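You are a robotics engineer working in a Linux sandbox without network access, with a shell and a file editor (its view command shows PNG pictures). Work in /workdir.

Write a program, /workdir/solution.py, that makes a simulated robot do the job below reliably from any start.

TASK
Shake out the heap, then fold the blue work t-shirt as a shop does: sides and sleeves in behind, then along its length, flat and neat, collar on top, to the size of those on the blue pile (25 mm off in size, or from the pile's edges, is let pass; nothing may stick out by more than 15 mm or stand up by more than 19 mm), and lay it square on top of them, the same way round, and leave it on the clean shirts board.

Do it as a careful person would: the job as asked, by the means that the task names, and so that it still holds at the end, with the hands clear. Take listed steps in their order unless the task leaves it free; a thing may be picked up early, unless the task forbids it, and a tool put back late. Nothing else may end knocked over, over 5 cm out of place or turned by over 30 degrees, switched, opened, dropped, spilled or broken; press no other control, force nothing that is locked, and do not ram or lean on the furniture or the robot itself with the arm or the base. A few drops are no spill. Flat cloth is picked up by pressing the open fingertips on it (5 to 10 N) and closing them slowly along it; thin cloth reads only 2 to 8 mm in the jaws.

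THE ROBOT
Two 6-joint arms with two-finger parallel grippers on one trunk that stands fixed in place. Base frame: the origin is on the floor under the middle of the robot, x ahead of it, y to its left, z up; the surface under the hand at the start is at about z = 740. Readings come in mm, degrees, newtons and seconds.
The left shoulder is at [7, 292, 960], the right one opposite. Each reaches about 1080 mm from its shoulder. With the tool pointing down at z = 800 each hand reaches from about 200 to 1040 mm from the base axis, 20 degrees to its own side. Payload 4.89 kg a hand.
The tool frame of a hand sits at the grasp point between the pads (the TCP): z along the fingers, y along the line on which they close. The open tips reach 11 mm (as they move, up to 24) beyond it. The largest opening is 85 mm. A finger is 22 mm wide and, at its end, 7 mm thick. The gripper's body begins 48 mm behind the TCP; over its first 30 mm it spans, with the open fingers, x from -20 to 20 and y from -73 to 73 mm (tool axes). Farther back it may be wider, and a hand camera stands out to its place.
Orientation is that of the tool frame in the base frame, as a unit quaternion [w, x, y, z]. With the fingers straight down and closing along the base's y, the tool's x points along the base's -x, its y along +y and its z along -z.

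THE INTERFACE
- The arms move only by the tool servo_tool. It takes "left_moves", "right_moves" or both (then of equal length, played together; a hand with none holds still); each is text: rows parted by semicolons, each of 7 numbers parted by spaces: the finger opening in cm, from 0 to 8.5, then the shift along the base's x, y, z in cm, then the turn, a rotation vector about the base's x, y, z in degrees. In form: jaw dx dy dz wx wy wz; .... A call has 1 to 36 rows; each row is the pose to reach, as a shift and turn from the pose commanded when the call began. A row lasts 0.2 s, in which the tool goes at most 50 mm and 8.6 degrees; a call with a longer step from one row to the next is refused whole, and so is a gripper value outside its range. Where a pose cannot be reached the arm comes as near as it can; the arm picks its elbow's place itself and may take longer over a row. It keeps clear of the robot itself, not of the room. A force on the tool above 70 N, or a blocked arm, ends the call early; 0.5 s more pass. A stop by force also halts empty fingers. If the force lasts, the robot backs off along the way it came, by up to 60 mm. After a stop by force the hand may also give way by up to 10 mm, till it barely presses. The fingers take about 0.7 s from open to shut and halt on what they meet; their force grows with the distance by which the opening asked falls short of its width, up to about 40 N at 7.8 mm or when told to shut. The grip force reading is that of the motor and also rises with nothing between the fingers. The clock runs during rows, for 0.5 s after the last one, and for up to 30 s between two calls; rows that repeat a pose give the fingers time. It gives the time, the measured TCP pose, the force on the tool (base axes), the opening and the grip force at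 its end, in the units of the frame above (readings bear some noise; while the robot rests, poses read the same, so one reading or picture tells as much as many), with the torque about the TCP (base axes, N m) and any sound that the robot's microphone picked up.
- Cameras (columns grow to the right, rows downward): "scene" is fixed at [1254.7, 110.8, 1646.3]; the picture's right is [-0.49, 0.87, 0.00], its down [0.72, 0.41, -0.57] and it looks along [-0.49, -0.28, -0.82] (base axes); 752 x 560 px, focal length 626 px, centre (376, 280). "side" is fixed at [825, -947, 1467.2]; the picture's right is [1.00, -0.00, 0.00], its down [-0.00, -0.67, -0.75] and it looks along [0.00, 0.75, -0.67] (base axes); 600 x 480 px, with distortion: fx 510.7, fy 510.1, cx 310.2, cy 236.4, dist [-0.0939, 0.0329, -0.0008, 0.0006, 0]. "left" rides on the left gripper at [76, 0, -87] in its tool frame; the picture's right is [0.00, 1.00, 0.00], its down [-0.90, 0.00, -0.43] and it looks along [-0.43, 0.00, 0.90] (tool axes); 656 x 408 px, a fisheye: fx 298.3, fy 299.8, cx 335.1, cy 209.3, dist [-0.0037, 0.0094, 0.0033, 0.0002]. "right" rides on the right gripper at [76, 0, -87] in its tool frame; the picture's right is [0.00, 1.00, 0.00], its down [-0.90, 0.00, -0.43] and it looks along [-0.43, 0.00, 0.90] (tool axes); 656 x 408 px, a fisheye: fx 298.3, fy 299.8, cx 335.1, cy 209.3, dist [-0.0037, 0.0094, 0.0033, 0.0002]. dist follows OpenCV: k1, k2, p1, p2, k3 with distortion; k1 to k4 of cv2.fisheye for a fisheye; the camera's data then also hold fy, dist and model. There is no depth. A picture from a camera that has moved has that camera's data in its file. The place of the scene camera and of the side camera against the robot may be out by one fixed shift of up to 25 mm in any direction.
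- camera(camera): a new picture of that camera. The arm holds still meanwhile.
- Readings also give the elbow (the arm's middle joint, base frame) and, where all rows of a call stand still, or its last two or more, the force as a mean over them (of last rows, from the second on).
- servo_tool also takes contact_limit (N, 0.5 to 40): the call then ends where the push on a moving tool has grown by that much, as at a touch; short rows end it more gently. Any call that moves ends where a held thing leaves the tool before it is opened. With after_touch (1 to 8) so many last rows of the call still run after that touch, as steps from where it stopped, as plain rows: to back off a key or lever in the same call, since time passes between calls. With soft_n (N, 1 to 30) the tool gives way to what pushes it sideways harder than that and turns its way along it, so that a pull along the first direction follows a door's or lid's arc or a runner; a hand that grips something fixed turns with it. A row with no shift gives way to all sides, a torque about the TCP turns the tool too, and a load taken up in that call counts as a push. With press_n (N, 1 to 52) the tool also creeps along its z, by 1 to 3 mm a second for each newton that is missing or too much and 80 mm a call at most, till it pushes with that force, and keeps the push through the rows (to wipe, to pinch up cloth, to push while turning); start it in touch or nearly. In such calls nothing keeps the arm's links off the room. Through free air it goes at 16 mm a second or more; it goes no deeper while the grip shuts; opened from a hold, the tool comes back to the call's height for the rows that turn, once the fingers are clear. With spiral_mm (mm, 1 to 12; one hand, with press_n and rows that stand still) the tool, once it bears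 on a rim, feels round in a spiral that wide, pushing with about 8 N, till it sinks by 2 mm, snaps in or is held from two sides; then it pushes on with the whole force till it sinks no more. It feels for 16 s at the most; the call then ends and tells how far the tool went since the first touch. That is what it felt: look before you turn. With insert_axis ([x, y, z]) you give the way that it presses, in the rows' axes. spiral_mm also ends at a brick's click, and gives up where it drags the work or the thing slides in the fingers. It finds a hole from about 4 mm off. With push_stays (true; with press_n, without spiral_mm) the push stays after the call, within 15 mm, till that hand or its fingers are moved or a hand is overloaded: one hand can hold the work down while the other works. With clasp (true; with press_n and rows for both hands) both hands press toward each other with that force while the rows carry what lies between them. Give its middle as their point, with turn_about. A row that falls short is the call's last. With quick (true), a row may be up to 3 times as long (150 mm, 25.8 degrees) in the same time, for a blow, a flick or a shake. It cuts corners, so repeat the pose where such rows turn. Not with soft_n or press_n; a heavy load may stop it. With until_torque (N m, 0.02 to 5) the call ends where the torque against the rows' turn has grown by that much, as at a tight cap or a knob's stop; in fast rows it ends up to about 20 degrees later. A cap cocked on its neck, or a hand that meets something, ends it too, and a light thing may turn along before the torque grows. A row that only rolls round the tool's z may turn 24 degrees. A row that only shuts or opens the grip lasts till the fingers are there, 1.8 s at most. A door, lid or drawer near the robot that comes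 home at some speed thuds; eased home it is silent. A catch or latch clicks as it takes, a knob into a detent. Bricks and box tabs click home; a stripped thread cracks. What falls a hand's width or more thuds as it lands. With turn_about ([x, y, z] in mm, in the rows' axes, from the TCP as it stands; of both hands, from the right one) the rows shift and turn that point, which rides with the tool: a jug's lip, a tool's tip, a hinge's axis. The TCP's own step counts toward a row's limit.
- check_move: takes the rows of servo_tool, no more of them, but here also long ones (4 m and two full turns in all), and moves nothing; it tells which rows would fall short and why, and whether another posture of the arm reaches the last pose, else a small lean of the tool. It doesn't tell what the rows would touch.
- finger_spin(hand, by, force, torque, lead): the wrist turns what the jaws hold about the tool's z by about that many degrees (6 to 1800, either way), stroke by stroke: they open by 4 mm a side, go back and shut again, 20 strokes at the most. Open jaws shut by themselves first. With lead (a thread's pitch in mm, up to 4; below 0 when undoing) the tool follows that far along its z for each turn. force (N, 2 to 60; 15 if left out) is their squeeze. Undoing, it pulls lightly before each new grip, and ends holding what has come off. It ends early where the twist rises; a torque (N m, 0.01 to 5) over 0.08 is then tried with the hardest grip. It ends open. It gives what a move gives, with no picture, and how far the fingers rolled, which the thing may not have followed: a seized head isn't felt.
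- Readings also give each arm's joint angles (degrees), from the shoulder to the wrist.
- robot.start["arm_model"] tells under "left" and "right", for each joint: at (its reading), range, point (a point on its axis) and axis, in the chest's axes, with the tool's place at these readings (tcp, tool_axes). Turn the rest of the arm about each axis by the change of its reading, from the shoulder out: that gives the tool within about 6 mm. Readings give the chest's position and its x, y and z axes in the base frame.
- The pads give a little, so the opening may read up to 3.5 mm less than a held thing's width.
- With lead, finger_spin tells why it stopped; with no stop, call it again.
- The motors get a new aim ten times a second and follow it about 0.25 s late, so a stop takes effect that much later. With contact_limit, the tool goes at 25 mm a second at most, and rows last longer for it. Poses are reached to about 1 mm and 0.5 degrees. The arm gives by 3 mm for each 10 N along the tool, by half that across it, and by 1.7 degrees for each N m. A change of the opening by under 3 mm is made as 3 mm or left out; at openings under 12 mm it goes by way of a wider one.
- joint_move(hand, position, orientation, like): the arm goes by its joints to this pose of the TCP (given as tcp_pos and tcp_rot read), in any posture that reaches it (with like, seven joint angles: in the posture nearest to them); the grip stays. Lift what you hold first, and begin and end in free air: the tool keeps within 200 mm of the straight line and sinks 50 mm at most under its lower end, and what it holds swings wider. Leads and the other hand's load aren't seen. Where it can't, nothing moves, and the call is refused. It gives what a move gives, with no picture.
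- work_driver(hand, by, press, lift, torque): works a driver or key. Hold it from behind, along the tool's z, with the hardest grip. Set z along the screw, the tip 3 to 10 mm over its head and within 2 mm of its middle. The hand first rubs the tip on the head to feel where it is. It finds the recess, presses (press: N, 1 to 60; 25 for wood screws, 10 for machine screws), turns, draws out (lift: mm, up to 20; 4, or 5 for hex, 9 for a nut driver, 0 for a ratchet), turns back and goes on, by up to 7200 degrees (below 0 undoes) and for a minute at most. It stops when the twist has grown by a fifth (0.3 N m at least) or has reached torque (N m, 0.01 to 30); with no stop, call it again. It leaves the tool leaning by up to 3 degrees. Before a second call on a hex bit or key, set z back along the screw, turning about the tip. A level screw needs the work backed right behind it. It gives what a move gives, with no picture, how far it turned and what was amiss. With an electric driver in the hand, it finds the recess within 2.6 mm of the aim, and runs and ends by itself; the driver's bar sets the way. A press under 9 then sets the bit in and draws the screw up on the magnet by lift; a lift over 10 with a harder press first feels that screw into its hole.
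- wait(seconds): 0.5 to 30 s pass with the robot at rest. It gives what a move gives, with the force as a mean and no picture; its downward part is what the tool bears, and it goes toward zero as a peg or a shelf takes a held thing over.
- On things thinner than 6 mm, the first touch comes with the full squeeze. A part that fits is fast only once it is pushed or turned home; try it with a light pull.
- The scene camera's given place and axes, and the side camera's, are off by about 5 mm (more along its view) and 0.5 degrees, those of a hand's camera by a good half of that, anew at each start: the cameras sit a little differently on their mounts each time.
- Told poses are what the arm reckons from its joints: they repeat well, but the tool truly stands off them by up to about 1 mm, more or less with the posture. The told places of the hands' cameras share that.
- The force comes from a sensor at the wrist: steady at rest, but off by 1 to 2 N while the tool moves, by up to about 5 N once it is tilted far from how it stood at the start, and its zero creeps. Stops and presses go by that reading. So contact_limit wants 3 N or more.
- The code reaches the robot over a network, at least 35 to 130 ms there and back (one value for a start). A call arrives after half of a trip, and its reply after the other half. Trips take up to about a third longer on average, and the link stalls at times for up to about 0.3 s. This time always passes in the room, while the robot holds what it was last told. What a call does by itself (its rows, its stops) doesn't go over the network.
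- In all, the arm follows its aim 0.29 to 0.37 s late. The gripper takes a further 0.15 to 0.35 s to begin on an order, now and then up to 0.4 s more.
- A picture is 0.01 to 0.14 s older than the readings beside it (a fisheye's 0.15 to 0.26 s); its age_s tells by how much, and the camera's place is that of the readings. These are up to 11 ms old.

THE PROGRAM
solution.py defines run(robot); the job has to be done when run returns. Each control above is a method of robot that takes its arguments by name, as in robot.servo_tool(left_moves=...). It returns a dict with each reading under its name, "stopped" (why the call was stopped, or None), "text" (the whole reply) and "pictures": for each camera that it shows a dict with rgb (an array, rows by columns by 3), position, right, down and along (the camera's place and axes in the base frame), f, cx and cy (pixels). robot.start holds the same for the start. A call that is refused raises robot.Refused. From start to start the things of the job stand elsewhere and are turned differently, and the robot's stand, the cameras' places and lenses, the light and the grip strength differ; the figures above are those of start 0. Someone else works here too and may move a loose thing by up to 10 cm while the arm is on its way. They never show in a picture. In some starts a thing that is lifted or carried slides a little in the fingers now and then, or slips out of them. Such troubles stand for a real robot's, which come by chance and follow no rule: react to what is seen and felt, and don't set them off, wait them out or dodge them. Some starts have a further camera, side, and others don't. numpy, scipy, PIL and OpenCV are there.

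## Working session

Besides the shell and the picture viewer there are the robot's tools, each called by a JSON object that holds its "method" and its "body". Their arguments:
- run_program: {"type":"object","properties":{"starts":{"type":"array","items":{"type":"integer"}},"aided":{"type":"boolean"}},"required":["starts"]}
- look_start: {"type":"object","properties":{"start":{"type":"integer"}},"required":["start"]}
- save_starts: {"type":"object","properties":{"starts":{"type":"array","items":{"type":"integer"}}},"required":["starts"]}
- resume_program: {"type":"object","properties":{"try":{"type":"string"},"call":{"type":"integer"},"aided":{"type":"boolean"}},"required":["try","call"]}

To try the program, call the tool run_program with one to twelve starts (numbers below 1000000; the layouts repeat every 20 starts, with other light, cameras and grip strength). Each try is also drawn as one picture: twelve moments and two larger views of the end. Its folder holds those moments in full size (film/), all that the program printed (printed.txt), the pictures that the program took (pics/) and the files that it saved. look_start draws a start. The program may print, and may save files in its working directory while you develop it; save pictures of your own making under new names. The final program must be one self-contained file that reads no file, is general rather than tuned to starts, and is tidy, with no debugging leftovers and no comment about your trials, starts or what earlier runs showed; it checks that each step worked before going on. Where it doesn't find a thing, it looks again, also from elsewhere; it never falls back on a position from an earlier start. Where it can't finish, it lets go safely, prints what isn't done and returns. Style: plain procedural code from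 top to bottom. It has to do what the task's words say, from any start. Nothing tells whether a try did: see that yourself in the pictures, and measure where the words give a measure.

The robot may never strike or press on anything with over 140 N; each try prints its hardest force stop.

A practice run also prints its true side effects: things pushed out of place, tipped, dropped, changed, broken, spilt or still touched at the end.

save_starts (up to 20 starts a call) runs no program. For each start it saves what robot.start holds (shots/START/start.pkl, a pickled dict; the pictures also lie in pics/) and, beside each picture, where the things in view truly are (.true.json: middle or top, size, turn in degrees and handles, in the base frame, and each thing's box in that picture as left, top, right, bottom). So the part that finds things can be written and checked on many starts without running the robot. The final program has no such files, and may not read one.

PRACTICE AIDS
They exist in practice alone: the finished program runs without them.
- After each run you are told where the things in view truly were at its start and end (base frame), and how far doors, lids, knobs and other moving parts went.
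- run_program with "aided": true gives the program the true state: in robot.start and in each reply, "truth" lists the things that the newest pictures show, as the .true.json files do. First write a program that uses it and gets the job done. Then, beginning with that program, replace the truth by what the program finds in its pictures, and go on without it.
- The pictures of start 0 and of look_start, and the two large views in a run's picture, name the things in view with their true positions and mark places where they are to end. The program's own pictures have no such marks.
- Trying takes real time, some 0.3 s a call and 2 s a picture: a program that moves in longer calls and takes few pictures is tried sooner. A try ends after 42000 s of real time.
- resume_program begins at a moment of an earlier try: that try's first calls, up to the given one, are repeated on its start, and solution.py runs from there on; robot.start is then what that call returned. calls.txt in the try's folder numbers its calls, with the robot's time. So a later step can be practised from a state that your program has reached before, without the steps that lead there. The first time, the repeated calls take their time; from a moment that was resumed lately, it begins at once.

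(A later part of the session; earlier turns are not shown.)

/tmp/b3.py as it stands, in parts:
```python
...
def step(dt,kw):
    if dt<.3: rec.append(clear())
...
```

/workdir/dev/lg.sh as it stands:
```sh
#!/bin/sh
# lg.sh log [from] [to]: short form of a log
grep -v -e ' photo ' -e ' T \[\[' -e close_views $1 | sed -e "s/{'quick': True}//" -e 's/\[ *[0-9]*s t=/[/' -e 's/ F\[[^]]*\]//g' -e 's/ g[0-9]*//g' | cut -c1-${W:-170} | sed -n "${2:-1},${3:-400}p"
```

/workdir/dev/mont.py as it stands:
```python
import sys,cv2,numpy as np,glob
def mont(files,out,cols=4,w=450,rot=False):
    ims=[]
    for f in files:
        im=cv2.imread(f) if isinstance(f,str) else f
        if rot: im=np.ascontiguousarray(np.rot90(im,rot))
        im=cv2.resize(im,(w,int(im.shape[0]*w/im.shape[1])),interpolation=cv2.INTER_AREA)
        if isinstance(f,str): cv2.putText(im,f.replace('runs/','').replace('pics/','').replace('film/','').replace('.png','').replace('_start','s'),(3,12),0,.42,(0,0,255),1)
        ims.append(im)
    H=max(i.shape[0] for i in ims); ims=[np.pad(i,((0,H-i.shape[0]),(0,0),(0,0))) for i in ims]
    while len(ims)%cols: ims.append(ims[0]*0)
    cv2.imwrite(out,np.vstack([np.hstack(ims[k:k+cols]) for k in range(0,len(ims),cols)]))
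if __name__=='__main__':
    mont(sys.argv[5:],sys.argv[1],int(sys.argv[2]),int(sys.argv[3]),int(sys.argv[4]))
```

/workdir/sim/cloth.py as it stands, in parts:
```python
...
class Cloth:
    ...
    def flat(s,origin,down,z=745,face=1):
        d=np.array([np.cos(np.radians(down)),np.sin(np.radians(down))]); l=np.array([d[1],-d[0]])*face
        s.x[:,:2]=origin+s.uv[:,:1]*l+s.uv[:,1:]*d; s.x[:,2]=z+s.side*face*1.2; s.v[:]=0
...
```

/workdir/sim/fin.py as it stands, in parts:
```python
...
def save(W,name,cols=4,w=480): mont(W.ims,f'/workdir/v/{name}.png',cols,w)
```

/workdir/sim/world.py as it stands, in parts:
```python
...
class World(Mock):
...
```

View /workdir/v/p.png

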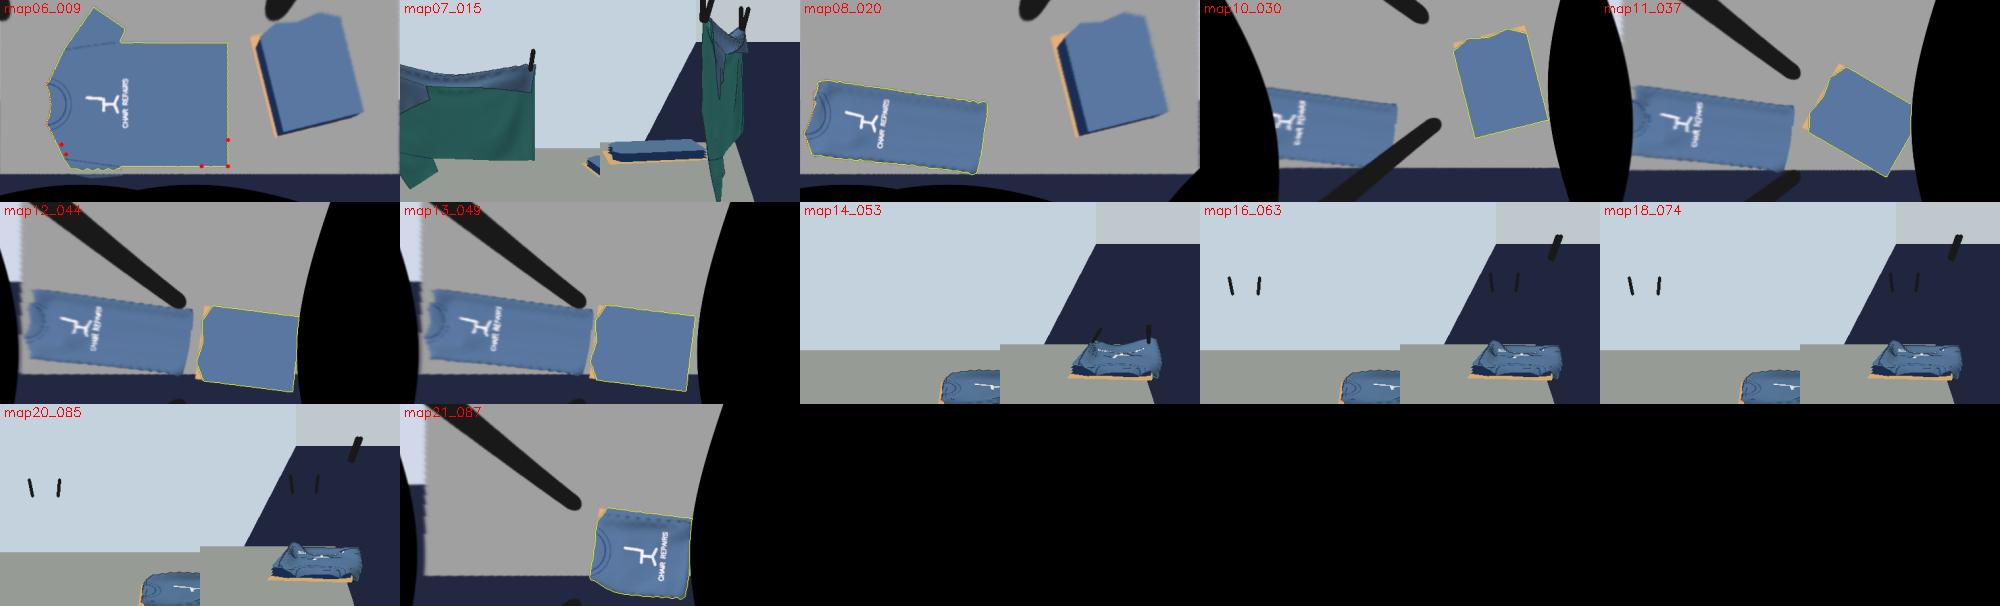

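View /workdir/v/q.png

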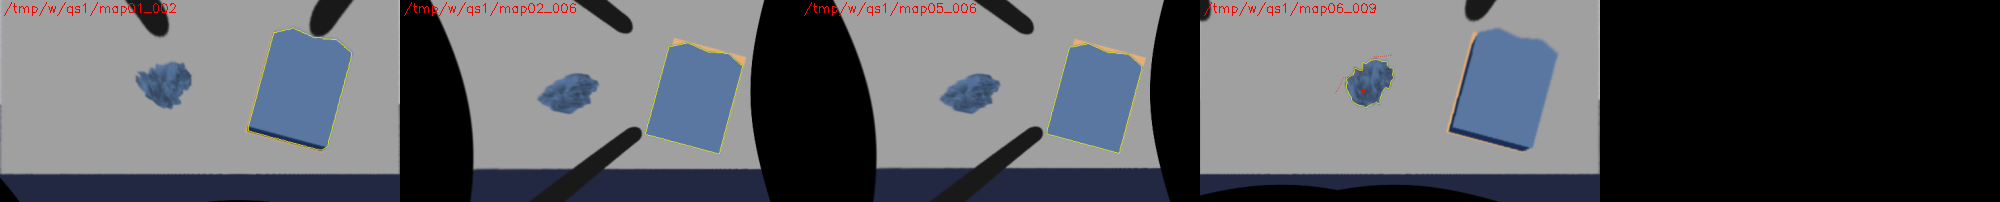

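```bash
cd /workdir; cat sim/cloth.py | sed -n 1,200p | cut -c1-200 | tail -45; cat sim/x.py | cut -c1-220
```

```text
            uv[len(rim):]=(acc/c[:,None])[len(rim):]; T=Delaunay(uv).simplices
            T=T[[cv2.pointPolygonTest(poly,tuple(p),True)>1 for p in uv[T].mean(1)]]
        s.layer=np.zeros(len(T),int); s.side=np.zeros(len(uv)); sets=[T]
        if layers==2:
            sm=np.zeros(len(uv),bool); sm[:len(rim)]=seam; mp=np.arange(len(uv)); mp[~sm]=len(uv)+np.arange((~sm).sum())
            s.side=np.r_[np.where(sm,0,1),-np.ones((~sm).sum())]; uv=np.vstack([uv,uv[~sm]]); sets.append(mp[T]); s.layer=np.repeat([0,1],len(T)); T=np.vstack(sets)
        s.layers=layers; s.uv=uv; s.T=i32(T); s.n=len(uv); s.m=mass/s.n; E=set(); Bi=[];Bk=[]
        def cot(a,b): return (a@b)/abs(a[0]*b[1]-a[1]*b[0])
        for tr in sets:
            d={}
            for t in tr:
                for k in range(3): d.setdefault(tuple(sorted((t[k],t[k-1]))),[]).append(t[k-2])
            E|=set(d)
            for (a,b),o in d.items():
                if len(o)==2:
                    c,e=o; e0,e1,e2,e3,e4=uv[b]-uv[a],uv[c]-uv[a],uv[e]-uv[a],uv[c]-uv[b],uv[e]-uv[b]
                    c1,c2,c3,c4=cot(e0,e1),cot(e0,e2),cot(-e0,e3),cot(-e0,e4); A=(abs(e0[0]*e1[1]-e0[1]*e1[0])+abs(e0[0]*e2[1]-e0[1]*e2[0]))/2
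                    Bi.append((a,b,c,e)); Bk.append(np.array([c3+c4,c1+c2,-c1-c3,-c2-c4])*np.sqrt(bend*2/layers/A/s.m))
        s.E=i32(sorted(E)); s.L=v4(np.repeat(np.linalg.norm(uv[s.E[:,0]]-uv[s.E[:,1]],axis=1)[:,None],4,1)); s.Bi=i32(Bi); s.Bk=v4(Bk)
        s.k=ks*2/layers; s.dt=min(4e-4,.6*np.sqrt(s.m/s.k)); s.ns=int(np.ceil(.003/s.dt)); s.dt=.003/s.ns; s.h=h/layers; s.comp=comp; s.mu=mu; s.air=air
        s.x=aligned((s.n,4)); s.v=aligned((s.n,4)); s.acc=aligned((s.n,4)); s.nrm=aligned((s.n,4)); s.cap=60000
        s.Ci=np.zeros(s.cap*4,np.int32); s.Cw=aligned((s.cap+1,4)); s.Cw[-1,3]=1; s.Cn=aligned((s.cap,4)); s.em=aligned((len(s.E),4)); s.tm=aligned((len(T),4)); s.es=aligned((len(s.E),4)); s.xs=aligne
        s.mut=mut; s.boxes=[((985,0,690),0,(400,760,50),mut),((900,0,-50),0,(3000,3000,50),mut)]
    def flat(s,origin,down,z=745,face=1):
        d=np.array([np.cos(np.radians(down)),np.sin(np.radians(down))]); l=np.array([d[1],-d[0]])*face
        s.x[:,:2]=origin+s.uv[:,:1]*l+s.uv[:,1:]*d; s.x[:,2]=z+s.side*face*1.2; s.v[:]=0
    def step(s,Gi,Gw,Gp,Gv):
        prep(s.x,s.E,len(s.E),s.T,len(s.T),s.em,s.tm,s.nrm,s.n,s.Cw[-1:]); ax=np.argmax(np.ptp(s.x[::9],axis=0)); far=s.h+2+min(5,.003*abs(s.v).max())
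        o=np.argsort(s.em[:,ax]); s.es[:]=s.em[o]
        nc=edges(s.x,s.E[o],s.es,s.es[:,ax].copy(),len(o),far,s.em[:,3].max(),s.Ci,s.Cw,s.Cn,0,s.cap)
        o=i32(np.argsort(s.x[:,ax])); s.xs[:]=s.x[o]; k=s.xs[:,ax].copy(); r=s.tm[:,3]+far
        nc=faces(s.x,s.T,s.tm,i32(np.searchsorted(k,s.tm[:,ax]-r)),i32(np.searchsorted(k,s.tm[:,ax]+r)),o,s.xs,len(s.T),far,s.Ci,s.Cw,s.Cn,nc,s.cap)
        if getattr(s,'_b',None)!=s.boxes:
            s._b=list(s.boxes); rows=[]
            for c,yaw,sz,mu in s.boxes[::-1]:
                a=np.radians(yaw); rows+=[(*c,0),(np.cos(a),np.sin(a),0,0),(-np.sin(a),np.cos(a),0,0),(*sz,14),(mu,)*4]
            s.box=v4(rows)
        Gf=aligned((len(Gi)+1,4)); s.nc=nc
        advance(s.x,s.v,s.n,s.E,s.L,len(s.E),s.Bi,s.Bk,len(s.Bi),s.acc,s.Ci,s.Cw,s.Cn,nc,Gi,Gw,Gp,Gv,Gf,len(Gi),s.box,len(s.boxes),s.dt,s.k*s.dt/s.m,.06,s.h,s.mu,s.ns,s.nrm,s.air,s.comp)
        return -Gf[:-1,:3]*s.m/.003/1000
    def ray(s,o,d,lo,hi):
        P=s.x[:,:3].astype(float)[s.T]; p,q,u=P[:,1]-P[:,0],P[:,2]-P[:,0],o-P[:,0]; h=np.cross(d,q); det=(p*h).sum(1)+1e-9
        a=(u*h).sum(1)/det; g=np.cross(u,p); b=g@d/det; t=(q*g).sum(1)/det; k=np.where((a>=0)&(b>=0)&(a+b<=1)&(t>lo)&(t<hi))[0]
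        return [(t[i],i,(1-a[i]-b[i],a[i],b[i])) for i in k[np.argsort(t[k])]]
    def at(s,u,v): return s.x[np.argmin(((s.uv-(u,v))**2).sum(1)),:3].astype(float)
import sys,time,os; sys.path[:0]=['/workdir/sim','/workdir/dev']; os.chdir('/tmp')
from world import *; from mont import mont
def put(W,h,p,R,w):
    W.p[h]=np.array(p,float); W.q[h]=W.p[h].copy(); W.R[h]=R; W.Q[h]=R.copy(); W.w[h]=W.ww[h]=w; W.roll.pop(h,0)
KEYS='p q R Q w ww grip w0 board t'.split()
def save(W,f): pickle.dump((W.c.x.copy(),{k:getattr(W,k,{}) for k in KEYS}),open(f'/tmp/{f}.pkl','wb'))
def load(W,f):
    x,d=pickle.load(open(f'/tmp/{f}.pkl','rb')); W.c.x[:]=x; W.c.v[:]=0; W.still=0; W.roll={}
    for k in d: setattr(W,k,d[k])
def label(ims,t):
    cv2.putText(ims[0],str(t),(5,40),0,.6,(0,0,255),1); return ims
def corners(): return np.array(truth()['own_corners'],float)
def sync(): S.last=W.reply(); S.jaw={h:W.w[h]/10 for h in HANDS}
def measure(W):
    P=W.c.x[:,:3].astype(float); (c,(a,b),ang)=cv2.minAreaRect(P[:,:2].astype(np.float32)); z=P[:,2]
    return f'rect {a:.0f}x{b:.0f} @{c[0]:.0f},{c[1]:.0f} ang {ang:.0f} x {P[:,0].min():.0f}..{P[:,0].max():.0f} y {P[:,1].min():.0f}..{P[:,1].max():.0f} z {z.min():.0f}..{z.max():.0f}'
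def under(W):
    x=W.c.x.copy(); z0=x[:,2].min(); c=(x[:,:2].max(0)+x[:,:2].min(0))/2; x[:,2]=1400-(x[:,2]-z0); x[:,0]=2*c[0]-x[:,0]
    return W.draw(view((*c,2700),(*c,1400),f=900,w=520,h=340,up=(1,0,0)),(0,x,{h:np.zeros(3) for h in SIDE},W.Q,W.board))[:,:,::-1].copy()
def over(W):
    x=W.c.x; c=(x[:,:2].max(0)+x[:,:2].min(0))/2
    return W.draw(view((*c,2040),(*c,740),f=900,w=520,h=340,up=(1,0,0)))[:,:,::-1].copy()
```

```bash
cd /workdir; cat > sim/mkheap.py <<'E'
import sys; sys.path.insert(0,'/workdir/sim'); from fin import *; from cfg import CFG
for seed in map(int,sys.argv[1:]):
    W=World(0,**CFG['a']); c=W.c; rng=np.random.default_rng(seed); c.flat((850,400),-90)
    t=rng.integers(len(c.T)); p=c.x[c.T[t],:3].mean(0).astype(float); Gi=i32([c.T[t]]); Gw=v4([[1/3,1/3,1/3,5000/c.m]])
    way=[(830,60,1500),(830,60,1500),(830+rng.uniform(-60,60),60+rng.uniform(-60,60),1100),(830+rng.uniform(-80,80),60+rng.uniform(-80,80),900)]
    for g in way:
        v=(np.array(g)-p)/1.2
        for i in range(400): c.step(Gi,Gw,v4([p]),v4([v])); p=p+v*.003
    for i in range(300): c.step(i32(np.zeros((0,3))),v4(np.zeros((0,4))),v4(np.zeros((0,3))),v4(np.zeros((0,3))))
    np.save(f'/workdir/sim/heap1_{seed}.npy',c.x); print(seed,c.x.min(0).round(),c.x.max(0).round())
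E
(python3 sim/mkheap.py 0 1 & python3 sim/mkheap.py 2 3; wait)
(TAG=p timeout 400 python3 -u sim/go.py 0 a heap0 "dict(limit=130,upend=1)" > /tmp/p.txt 2>&1 &  TAG=q timeout 400 python3 -u sim/go.py 1 a heap1 "dict(limit=130)" > /tmp/q.txt 2>&1; wait); cat /tmp/p.txt /tmp/q.txt
```

```text
2 [628. -18. 741.   0.] [911. 191. 830.   0.]
3 [680. -63. 741.   0.] [910. 179. 827.   0.]
0 [646. -66. 741.   0.] [904. 232. 820.   0.]
1 [773. -90. 741.   0.] [1076.  170.  840.    0.]
WARN call 22 of 4 rows {('right', 'reach'): (814, 3)} {'right': [645.0, -149.0, 1336.0]}
t 131 board [ 890. -368.  -15.] along -475.0 104.0 across 178.0 888.0 top 775.0 real 276
```

```bash
cd /workdir; sh dev/lg.sh /tmp/w/p_start0/log.txt 8 | cut -c1-150; echo; sh dev/lg.sh /tmp/w/q_start1/log.txt 8 | grep -v -e 'take_lowest>move' | cut -c1-150;  python3 dev/mont.py v/p.png 5 400 0 $(ls /tmp/w/p_start0/map*.png | tail -n +4) $(ls /tmp/w/q_start1/map*.png | tail -n +4)
```

```text
  7 [7.6] spread_further>see_shirt>move  l:[605,450,440,0,20,0] w85.0 r:[605,20,440,0,20,0] w85.0
      collar [793. -30.  92.] error 7.09
      area 52425.0 front False turns 0
 10 [9.7] shake_out>grab_heap>move  l:[605,500,440,0,20,0] w85.0 r:[757,71,75,35,0,0] w40.0
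 11 [11.2] shake_out>grab_heap>work_jaws  l:[605,500,440,0,20,0] w85.0 r:[757,71,75,35,0,0] w0.0
 12 [12.7] shake_out>grab_heap>move  l:[605,500,440,0,20,0] w85.0 r:[757,71,45,35,0,0] w40.0
 13 [14.2] shake_out>grab_heap>work_jaws  l:[605,500,440,0,20,0] w85.0 r:[757,71,45,35,0,0] w3.0
 14 [15.5] spread_further>shake_out>move  l:[605,500,440,0,20,0] w85.0 r:[757,71,265,35,0,0] w3.0
 15 [17.6] shake_out>take_lowest>move  l:[690,170,310,-48,60,-67] w85.0 r:[645,-100,730,45,28,15] w3.0
 16 [19.3] shake_out>take_lowest>shake  l:[690,170,310,-48,60,-67] w85.0 r:[645,-100,730,45,28,15] w3.0
 17 [20.8] shake_out>take_lowest>move  l:[690,100,310,-48,60,-67] w85.0 r:[645,-100,730,45,28,15] w3.0
 19 [22.3] shake_out>take_lowest>move  l:[690,100,240,-48,60,-67] w85.0 r:[645,-100,751,45,31,17] w3.0
 21 [24.0] shake_out>take_lowest>move  l:[492,-4,304,-35,74,-52] w85.0 r:[645,-100,751,45,31,17] w3.0
      end [630. -80. 989.] share 0.95
 23 [25.5] shake_out>take_lowest>move  l:[647,-91,271,-35,74,-52] w85.0 r:[645,-100,751,45,31,17] w3.0
 24 [27.0] shake_out>take_lowest>work_jaws  l:[647,-91,272,-35,74,-52] w3.0 r:[645,-100,751,45,31,17] w3.0
      length 479
 25 [29.5] shake_out>hand_over>move  l:[645,100,640,-45,15,-8] w3.0 r:[645,-202,472,60,0,0] w3.0
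 26 [30.8] shake_out>hand_over>let_go  l:[645,100,640,-45,15,-8] w3.0 r:[645,-202,542,60,0,0] w85.0
 27 [32.5] shake_out>take_lowest>move  l:[645,100,930,-45,59,-32] w3.0 r:[690,-170,240,48,60,67] w85.0
 28 [34.2] shake_out>take_lowest>shake  l:[645,100,930,-45,59,-32] w3.0 r:[690,-170,240,48,60,67] w85.0
 29 [36.1] shake_out>take_lowest>move  l:[645,100,930,-45,59,-32] w3.0 r:[690,-100,240,48,60,67] w85.0
 31 [37.8] shake_out>take_lowest>move  l:[645,100,930,-45,59,-32] w3.0 r:[515,2,326,35,74,52] w85.0
      end [650.  67. 991.] share 0.92
 33 [39.5] shake_out>take_lowest>move  l:[645,100,930,-45,59,-32] w3.0 r:[666,78,272,35,74,52] w85.0
 34 [41.0] shake_out>take_lowest>work_jaws  l:[645,100,930,-45,59,-32] w3.0 r:[666,78,273,35,74,52] w3.0
      length 658
 35 [43.9] spread_further>lay_down>move  l:[585,543,590,-90,0,0] w3.0 r:[585,-90,590,90,2,1] w3.0
 36 [45.6] spread_further>lay_down>shake  l:[585,543,590,-90,0,0] w3.0 r:[585,-90,590,90,2,1] w3.0
 37 [50.7] spread_further>lay_down>move  l:[1010,543,30,-90,10,1] w3.0 r:[1052,-90,30,90,32,11] w3.0
 38 [52.0] fold_lengthwise>spread_further>let_go  l:[1002,542,74,-90,10,1] w40.0 r:[1052,-90,30,90,32,11] w3.0
 39 [54.5] spread_further>see_shirt>move  l:[605,380,440,0,20,0] w85.0 r:[1052,-90,30,90,32,11] w3.0
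      collar [967. 555. -71.] error 4.09
      area 150393.75 front False turns 0
 41 [56.8] spread_further>pinch>move  l:[810,426,3,-71,0,0] w36.0 r:[1052,-90,30,90,32,11] w3.0
 42 [58.9] spread_further>pinch>work_jaws {'press_n': 7} l:[810,426,3,-71,0,0] w3.0 r:[1052,-90,30,90,32,11] w3.0
 43 [60.4] fold_lengthwise>spread_further>pinch  l:[810,426,6,-71,0,0] w3.0 r:[1052,-90,30,90,32,11] w3.0
 44 [64.3] spread_further>upend>move  l:[655,170,880,-45,52,-22] w3.0 r:[655,-15,340,90,0,60] w3.0
 45 [66.0] spread_further>upend>shake  l:[655,170,880,-45,52,-22] w3.0 r:[655,-15,340,90,0,60] w3.0
 46 [68.5] spread_further>lay_down>move  l:[585,490,590,-90,0,0] w3.0 r:[585,-90,590,90,2,1] w3.0
 47 [70.2] spread_further>lay_down>shake  l:[585,490,590,-90,0,0] w3.0 r:[585,-90,590,90,2,1] w3.0
 48 [75.3] spread_further>lay_down>move  l:[1010,490,30,-90,9,1] w3.0 r:[1052,-90,30,90,32,11] w3.0
 49 [76.6] fold_lengthwise>spread_further>let_go  l:[1003,489,74,-90,9,1] w40.0 r:[1028,-98,67,90,32,11] w40.0
 50 [79.1] spread_further>see_shirt>move  l:[605,450,440,0,20,0] w85.0 r:[605,20,440,0,20,0] w85.0
      collar [1070.   39. -166.] error 5.92
      area 159412.5 front False turns 1
 53 [81.0] shake_out>pinch_near_end>move  l:[605,355,440,0,20,0] w85.0 r:[605,-440,440,0,20,0] w85.0
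 54 [83.3] pinch_near_end>pinch>move  l:[696,355,1,-6,0,0] w50.0 r:[605,-440,440,0,20,0] w85.0
 55 [85.8] pinch_near_end>pinch>work_jaws {'press_n': 7} l:[696,355,1,-6,0,0] w3.0 r:[605,-440,440,0,20,0] w85.0
 56 [87.3] shake_out>pinch_near_end>pinch  l:[696,355,5,-6,0,0] w3.0 r:[605,-440,440,0,20,0] w85.0
 57 [88.6] spread_further>shake_out>move  l:[696,355,225,-6,0,0] w3.0 r:[605,-440,440,0,20,0] w85.0
 58 [91.5] shake_out>take_lowest>move  l:[645,100,930,-45,59,-32] w3.0 r:[690,-170,240,48,60,67] w85.0
 59 [93.2] shake_out>take_lowest>shake  l:[645,100,930,-45,59,-32] w3.0 r:[690,-170,240,48,60,67] w85.0
 60 [95.1] shake_out>take_lowest>move  l:[645,100,930,-45,59,-32] w3.0 r:[690,-100,240,48,60,67] w85.0
 62 [97.0] shake_out>take_lowest>move  l:[645,100,930,-45,59,-32] w3.0 r:[690,-100,324,48,60,67] w85.0
 64 [98.7] shake_out>take_lowest>move  l:[645,100,930,-45,59,-32] w3.0 r:[485,5,353,35,74,52] w85.0
      end [ 625.  126. 1046.] share 1.05
 66 [100.4] shake_out>take_lowest>move  l:[645,100,930,-45,59,-32] w3.0 r:[642,137,328,35,74,52] w85.0
 67 [101.9] shake_out>take_lowest>work_jaws  l:[645,100,930,-45,59,-32] w3.0 r:[642,137,328,35,74,52] w3.0
      length 603
 68 [104.4] spread_further>lay_down>move  l:[585,488,590,-90,0,0] w3.0 r:[585,-90,590,90,2,1] w3.0
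 69 [106.1] spread_further>lay_down>shake  l:[585,488,590,-90,0,0] w3.0 r:[585,-90,590,90,2,1] w3.0
 70 [111.2] spread_further>lay_down>move  l:[1010,486,30,-90,9,1] w3.0 r:[1052,-90,30,90,32,11] w3.0
 71 [112.5] fold_lengthwise>spread_further>let_go  l:[1003,486,74,-90,9,1] w40.0 r:[1052,-90,30,90,32,11] w3.0
 72 [115.0] spread_further>see_shirt>move  l:[605,380,440,0,20,0] w85.0 r:[1052,-90,30,90,32,11] w3.0
      collar [983. 395. -24.] error 4.16
      area 67525.0 front False turns 0
 74 [117.7] spread_further>pinch>move  l:[976,189,4,-24,6,-3] w36.0 r:[1052,-90,30,90,32,11] w3.0
 75 [119.8] spread_further>pinch>work_jaws {'press_n': 7} l:[975,190,4,-24,6,-3] w3.0 r:[1052,-90,30,90,32,11] w3.0
 76 [121.3] fold_lengthwise>spread_further>pinch  l:[975,190,7,-24,6,-3] w3.0 r:[1052,-90,30,90,32,11] w3.0
 77 [125.2] spread_further>upend>move  l:[655,170,880,-45,52,-22] w3.0 r:[655,-15,340,90,0,60] w3.0
 78 [126.9] spread_further>upend>shake  l:[655,170,880,-45,52,-22] w3.0 r:[655,-15,340,90,0,60] w3.0

  7 [7.6] spread_further>see_shirt>move  l:[605,450,440,0,20,0] w85.0 r:[605,20,440,0,20,0] w85.0
      collar [ 946.  137. -112.] error 5.51
      area 56575.0 front True turns 0
 10 [9.9] shake_out>grab_heap>move  l:[605,500,440,0,20,0] w85.0 r:[899,34,75,28,9,5] w40.0
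 11 [11.4] shake_out>grab_heap>work_jaws  l:[605,500,440,0,20,0] w85.0 r:[899,34,75,28,9,5] w3.0
 12 [12.7] spread_further>shake_out>move  l:[605,500,440,0,20,0] w85.0 r:[899,34,295,28,19,10] w3.0
 14 [16.7] shake_out>take_lowest>shake  l:[690,170,310,-48,60,-67] w85.0 r:[645,-100,730,45,28,15] w3.0
      end [ 639. -114. 1054.] share 1.03
 20 [23.1] shake_out>take_lowest>work_jaws  l:[655,-126,336,-35,74,-52] w3.0 r:[645,-100,730,45,28,15] w3.0
      length 395
 21 [25.6] shake_out>hand_over>move  l:[645,100,640,-45,15,-8] w3.0 r:[645,-149,502,60,0,0] w3.0
 22 [26.9] shake_out>hand_over>let_go  l:[645,100,640,-45,15,-8] w3.0 r:[645,-149,572,60,0,0] w85.0
 24 [30.3] shake_out>take_lowest>shake  l:[645,100,930,-45,59,-32] w3.0 r:[690,-170,240,48,60,67] w85.0
      end [600.  60. 925.] share 0.92
 30 [37.1] shake_out>take_lowest>work_jaws  l:[645,100,930,-45,59,-32] w3.0 r:[616,71,207,35,74,52] w3.0
      length 724
 31 [40.0] spread_further>lay_down>move  l:[585,609,590,-90,0,0] w3.0 r:[585,-90,590,90,2,1] w3.0
 32 [41.7] spread_further>lay_down>shake  l:[585,609,590,-90,0,0] w3.0 r:[585,-90,590,90,2,1] w3.0
 33 [46.8] spread_further>lay_down>move  l:[1010,609,30,-90,12,2] w3.0 r:[1052,-90,30,90,32,11] w3.0
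 34 [48.1] fold_lengthwise>spread_further>let_go  l:[1000,607,74,-90,12,2] w40.0 r:[1052,-90,30,90,32,11] w3.0
 35 [50.6] spread_further>see_shirt>move  l:[605,380,440,0,20,0] w85.0 r:[1052,-90,30,90,32,11] w3.0
      collar [731.  -5.  53.] error 0.68
      area 208050.0 front False turns 0
 37 [51.9] shake_out>pinch_near_end>let_go  l:[605,380,440,0,20,0] w85.0 r:[1028,-98,67,90,32,11] w85.0
 38 [54.2] shake_out>pinch_near_end>move  l:[605,241,440,0,20,0] w85.0 r:[605,-440,440,0,20,0] w85.0
 39 [56.5] pinch_near_end>pinch>move  l:[619,241,1,-18,0,0] w50.0 r:[605,-440,440,0,20,0] w85.0
 40 [59.0] pinch_near_end>pinch>work_jaws {'press_n': 7} l:[619,241,1,-18,0,0] w3.0 r:[605,-440,440,0,20,0] w85.0
 41 [60.5] shake_out>pinch_near_end>pinch  l:[619,241,5,-18,0,0] w3.0 r:[605,-440,440,0,20,0] w85.0
 42 [61.8] spread_further>shake_out>move  l:[619,241,225,-18,0,0] w3.0 r:[605,-440,440,0,20,0] w85.0
 44 [66.4] shake_out>take_lowest>shake  l:[645,100,930,-45,59,-32] w3.0 r:[690,-170,240,48,60,67] w85.0
      end [648.  67. 938.] share 0.92
 50 [73.2] shake_out>take_lowest>work_jaws  l:[645,100,930,-45,59,-32] w3.0 r:[664,78,220,35,74,52] w3.0
      length 711
 51 [76.1] spread_further>lay_down>move  l:[585,596,590,-90,0,0] w3.0 r:[585,-90,590,90,2,1] w3.0
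 52 [77.8] spread_further>lay_down>shake  l:[585,596,590,-90,0,0] w3.0 r:[585,-90,590,90,2,1] w3.0
 53 [82.9] spread_further>lay_down>move  l:[1010,596,30,-90,12,2] w3.0 r:[1052,-90,30,90,32,11] w3.0
 54 [84.2] fold_lengthwise>spread_further>let_go  l:[1001,594,74,-90,12,2] w40.0 r:[1052,-90,30,90,32,11] w3.0
 55 [86.7] spread_further>see_shirt>move  l:[605,380,440,0,20,0] w85.0 r:[1052,-90,30,90,32,11] w3.0
      collar [788. 536. -51.] error 1.01
      area 192487.5 front False turns 0
 57 [89.0] spread_further>pinch>move  l:[690,355,3,-51,0,0] w36.0 r:[1052,-90,30,90,32,11] w3.0
 58 [91.1] spread_further>pinch>work_jaws {'press_n': 7} l:[690,355,3,-51,0,0] w3.0 r:[1052,-90,30,90,32,11] w3.0
 59 [92.6] fold_lengthwise>spread_further>pinch  l:[690,355,6,-51,0,0] w3.0 r:[1052,-90,30,90,32,11] w3.0
 60 [96.3] spread_further>upend>move  l:[655,170,880,-45,52,-22] w3.0 r:[655,-15,340,90,0,60] w3.0
 61 [98.0] spread_further>upend>shake  l:[655,170,880,-45,52,-22] w3.0 r:[655,-15,340,90,0,60] w3.0
 62 [100.5] spread_further>lay_down>move  l:[585,490,590,-90,0,0] w3.0 r:[585,-90,590,90,2,1] w3.0
 63 [102.2] spread_further>lay_down>shake  l:[585,490,590,-90,0,0] w3.0 r:[585,-90,590,90,2,1] w3.0
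 64 [107.3] spread_further>lay_down>move  l:[1010,490,30,-90,9,1] w3.0 r:[1052,-90,30,90,32,11] w3.0
 65 [108.6] fold_lengthwise>spread_further>let_go  l:[1003,489,74,-90,9,1] w40.0 r:[1028,-98,67,90,32,11] w40.0
 66 [111.1] spread_further>see_shirt>move  l:[605,450,440,0,20,0] w85.0 r:[605,20,440,0,20,0] w85.0
      collar [848. 555. -87.] error 1.08
      area 263937.5 front True turns 1
      hem corner [695. -68.] [695. -74.] hem -4 side 110 from collar 647 flaw 40
 69 [113.4] spread_further>pinch>move  l:[662,470,3,-87,0,0] w36.0 r:[708,-50,3,90,0,0] w36.0
 70 [115.5] spread_further>pinch>work_jaws {'press_n': 7} l:[662,470,3,-87,0,0] w3.0 r:[708,-50,3,90,0,0] w3.0
 71 [117.0] fold_lengthwise>spread_further>pinch  l:[662,470,6,-87,0,0] w3.0 r:[708,-50,6,90,0,0] w3.0
 72 [119.9] spread_further>lay_down>move  l:[585,495,590,-90,0,0] w3.0 r:[585,-90,590,90,2,1] w3.0
 73 [121.6] spread_further>lay_down>shake  l:[585,495,590,-90,0,0] w3.0 r:[585,-90,590,90,2,1] w3.0
 74 [126.7] spread_further>lay_down>move  l:[1010,494,30,-90,9,1] w3.0 r:[1052,-90,30,90,32,11] w3.0
 75 [128.0] fold_lengthwise>spread_further>let_go  l:[1003,494,74,-90,9,1] w40.0 r:[1028,-98,67,90,32,11] w40.0
 76 [130.5] spread_further>see_shirt>move  l:[605,450,440,0,20,0] w85.0 r:[605,20,440,0,20,0] w85.0
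      time limit
      end 18:20:49 cpu 253.3
```

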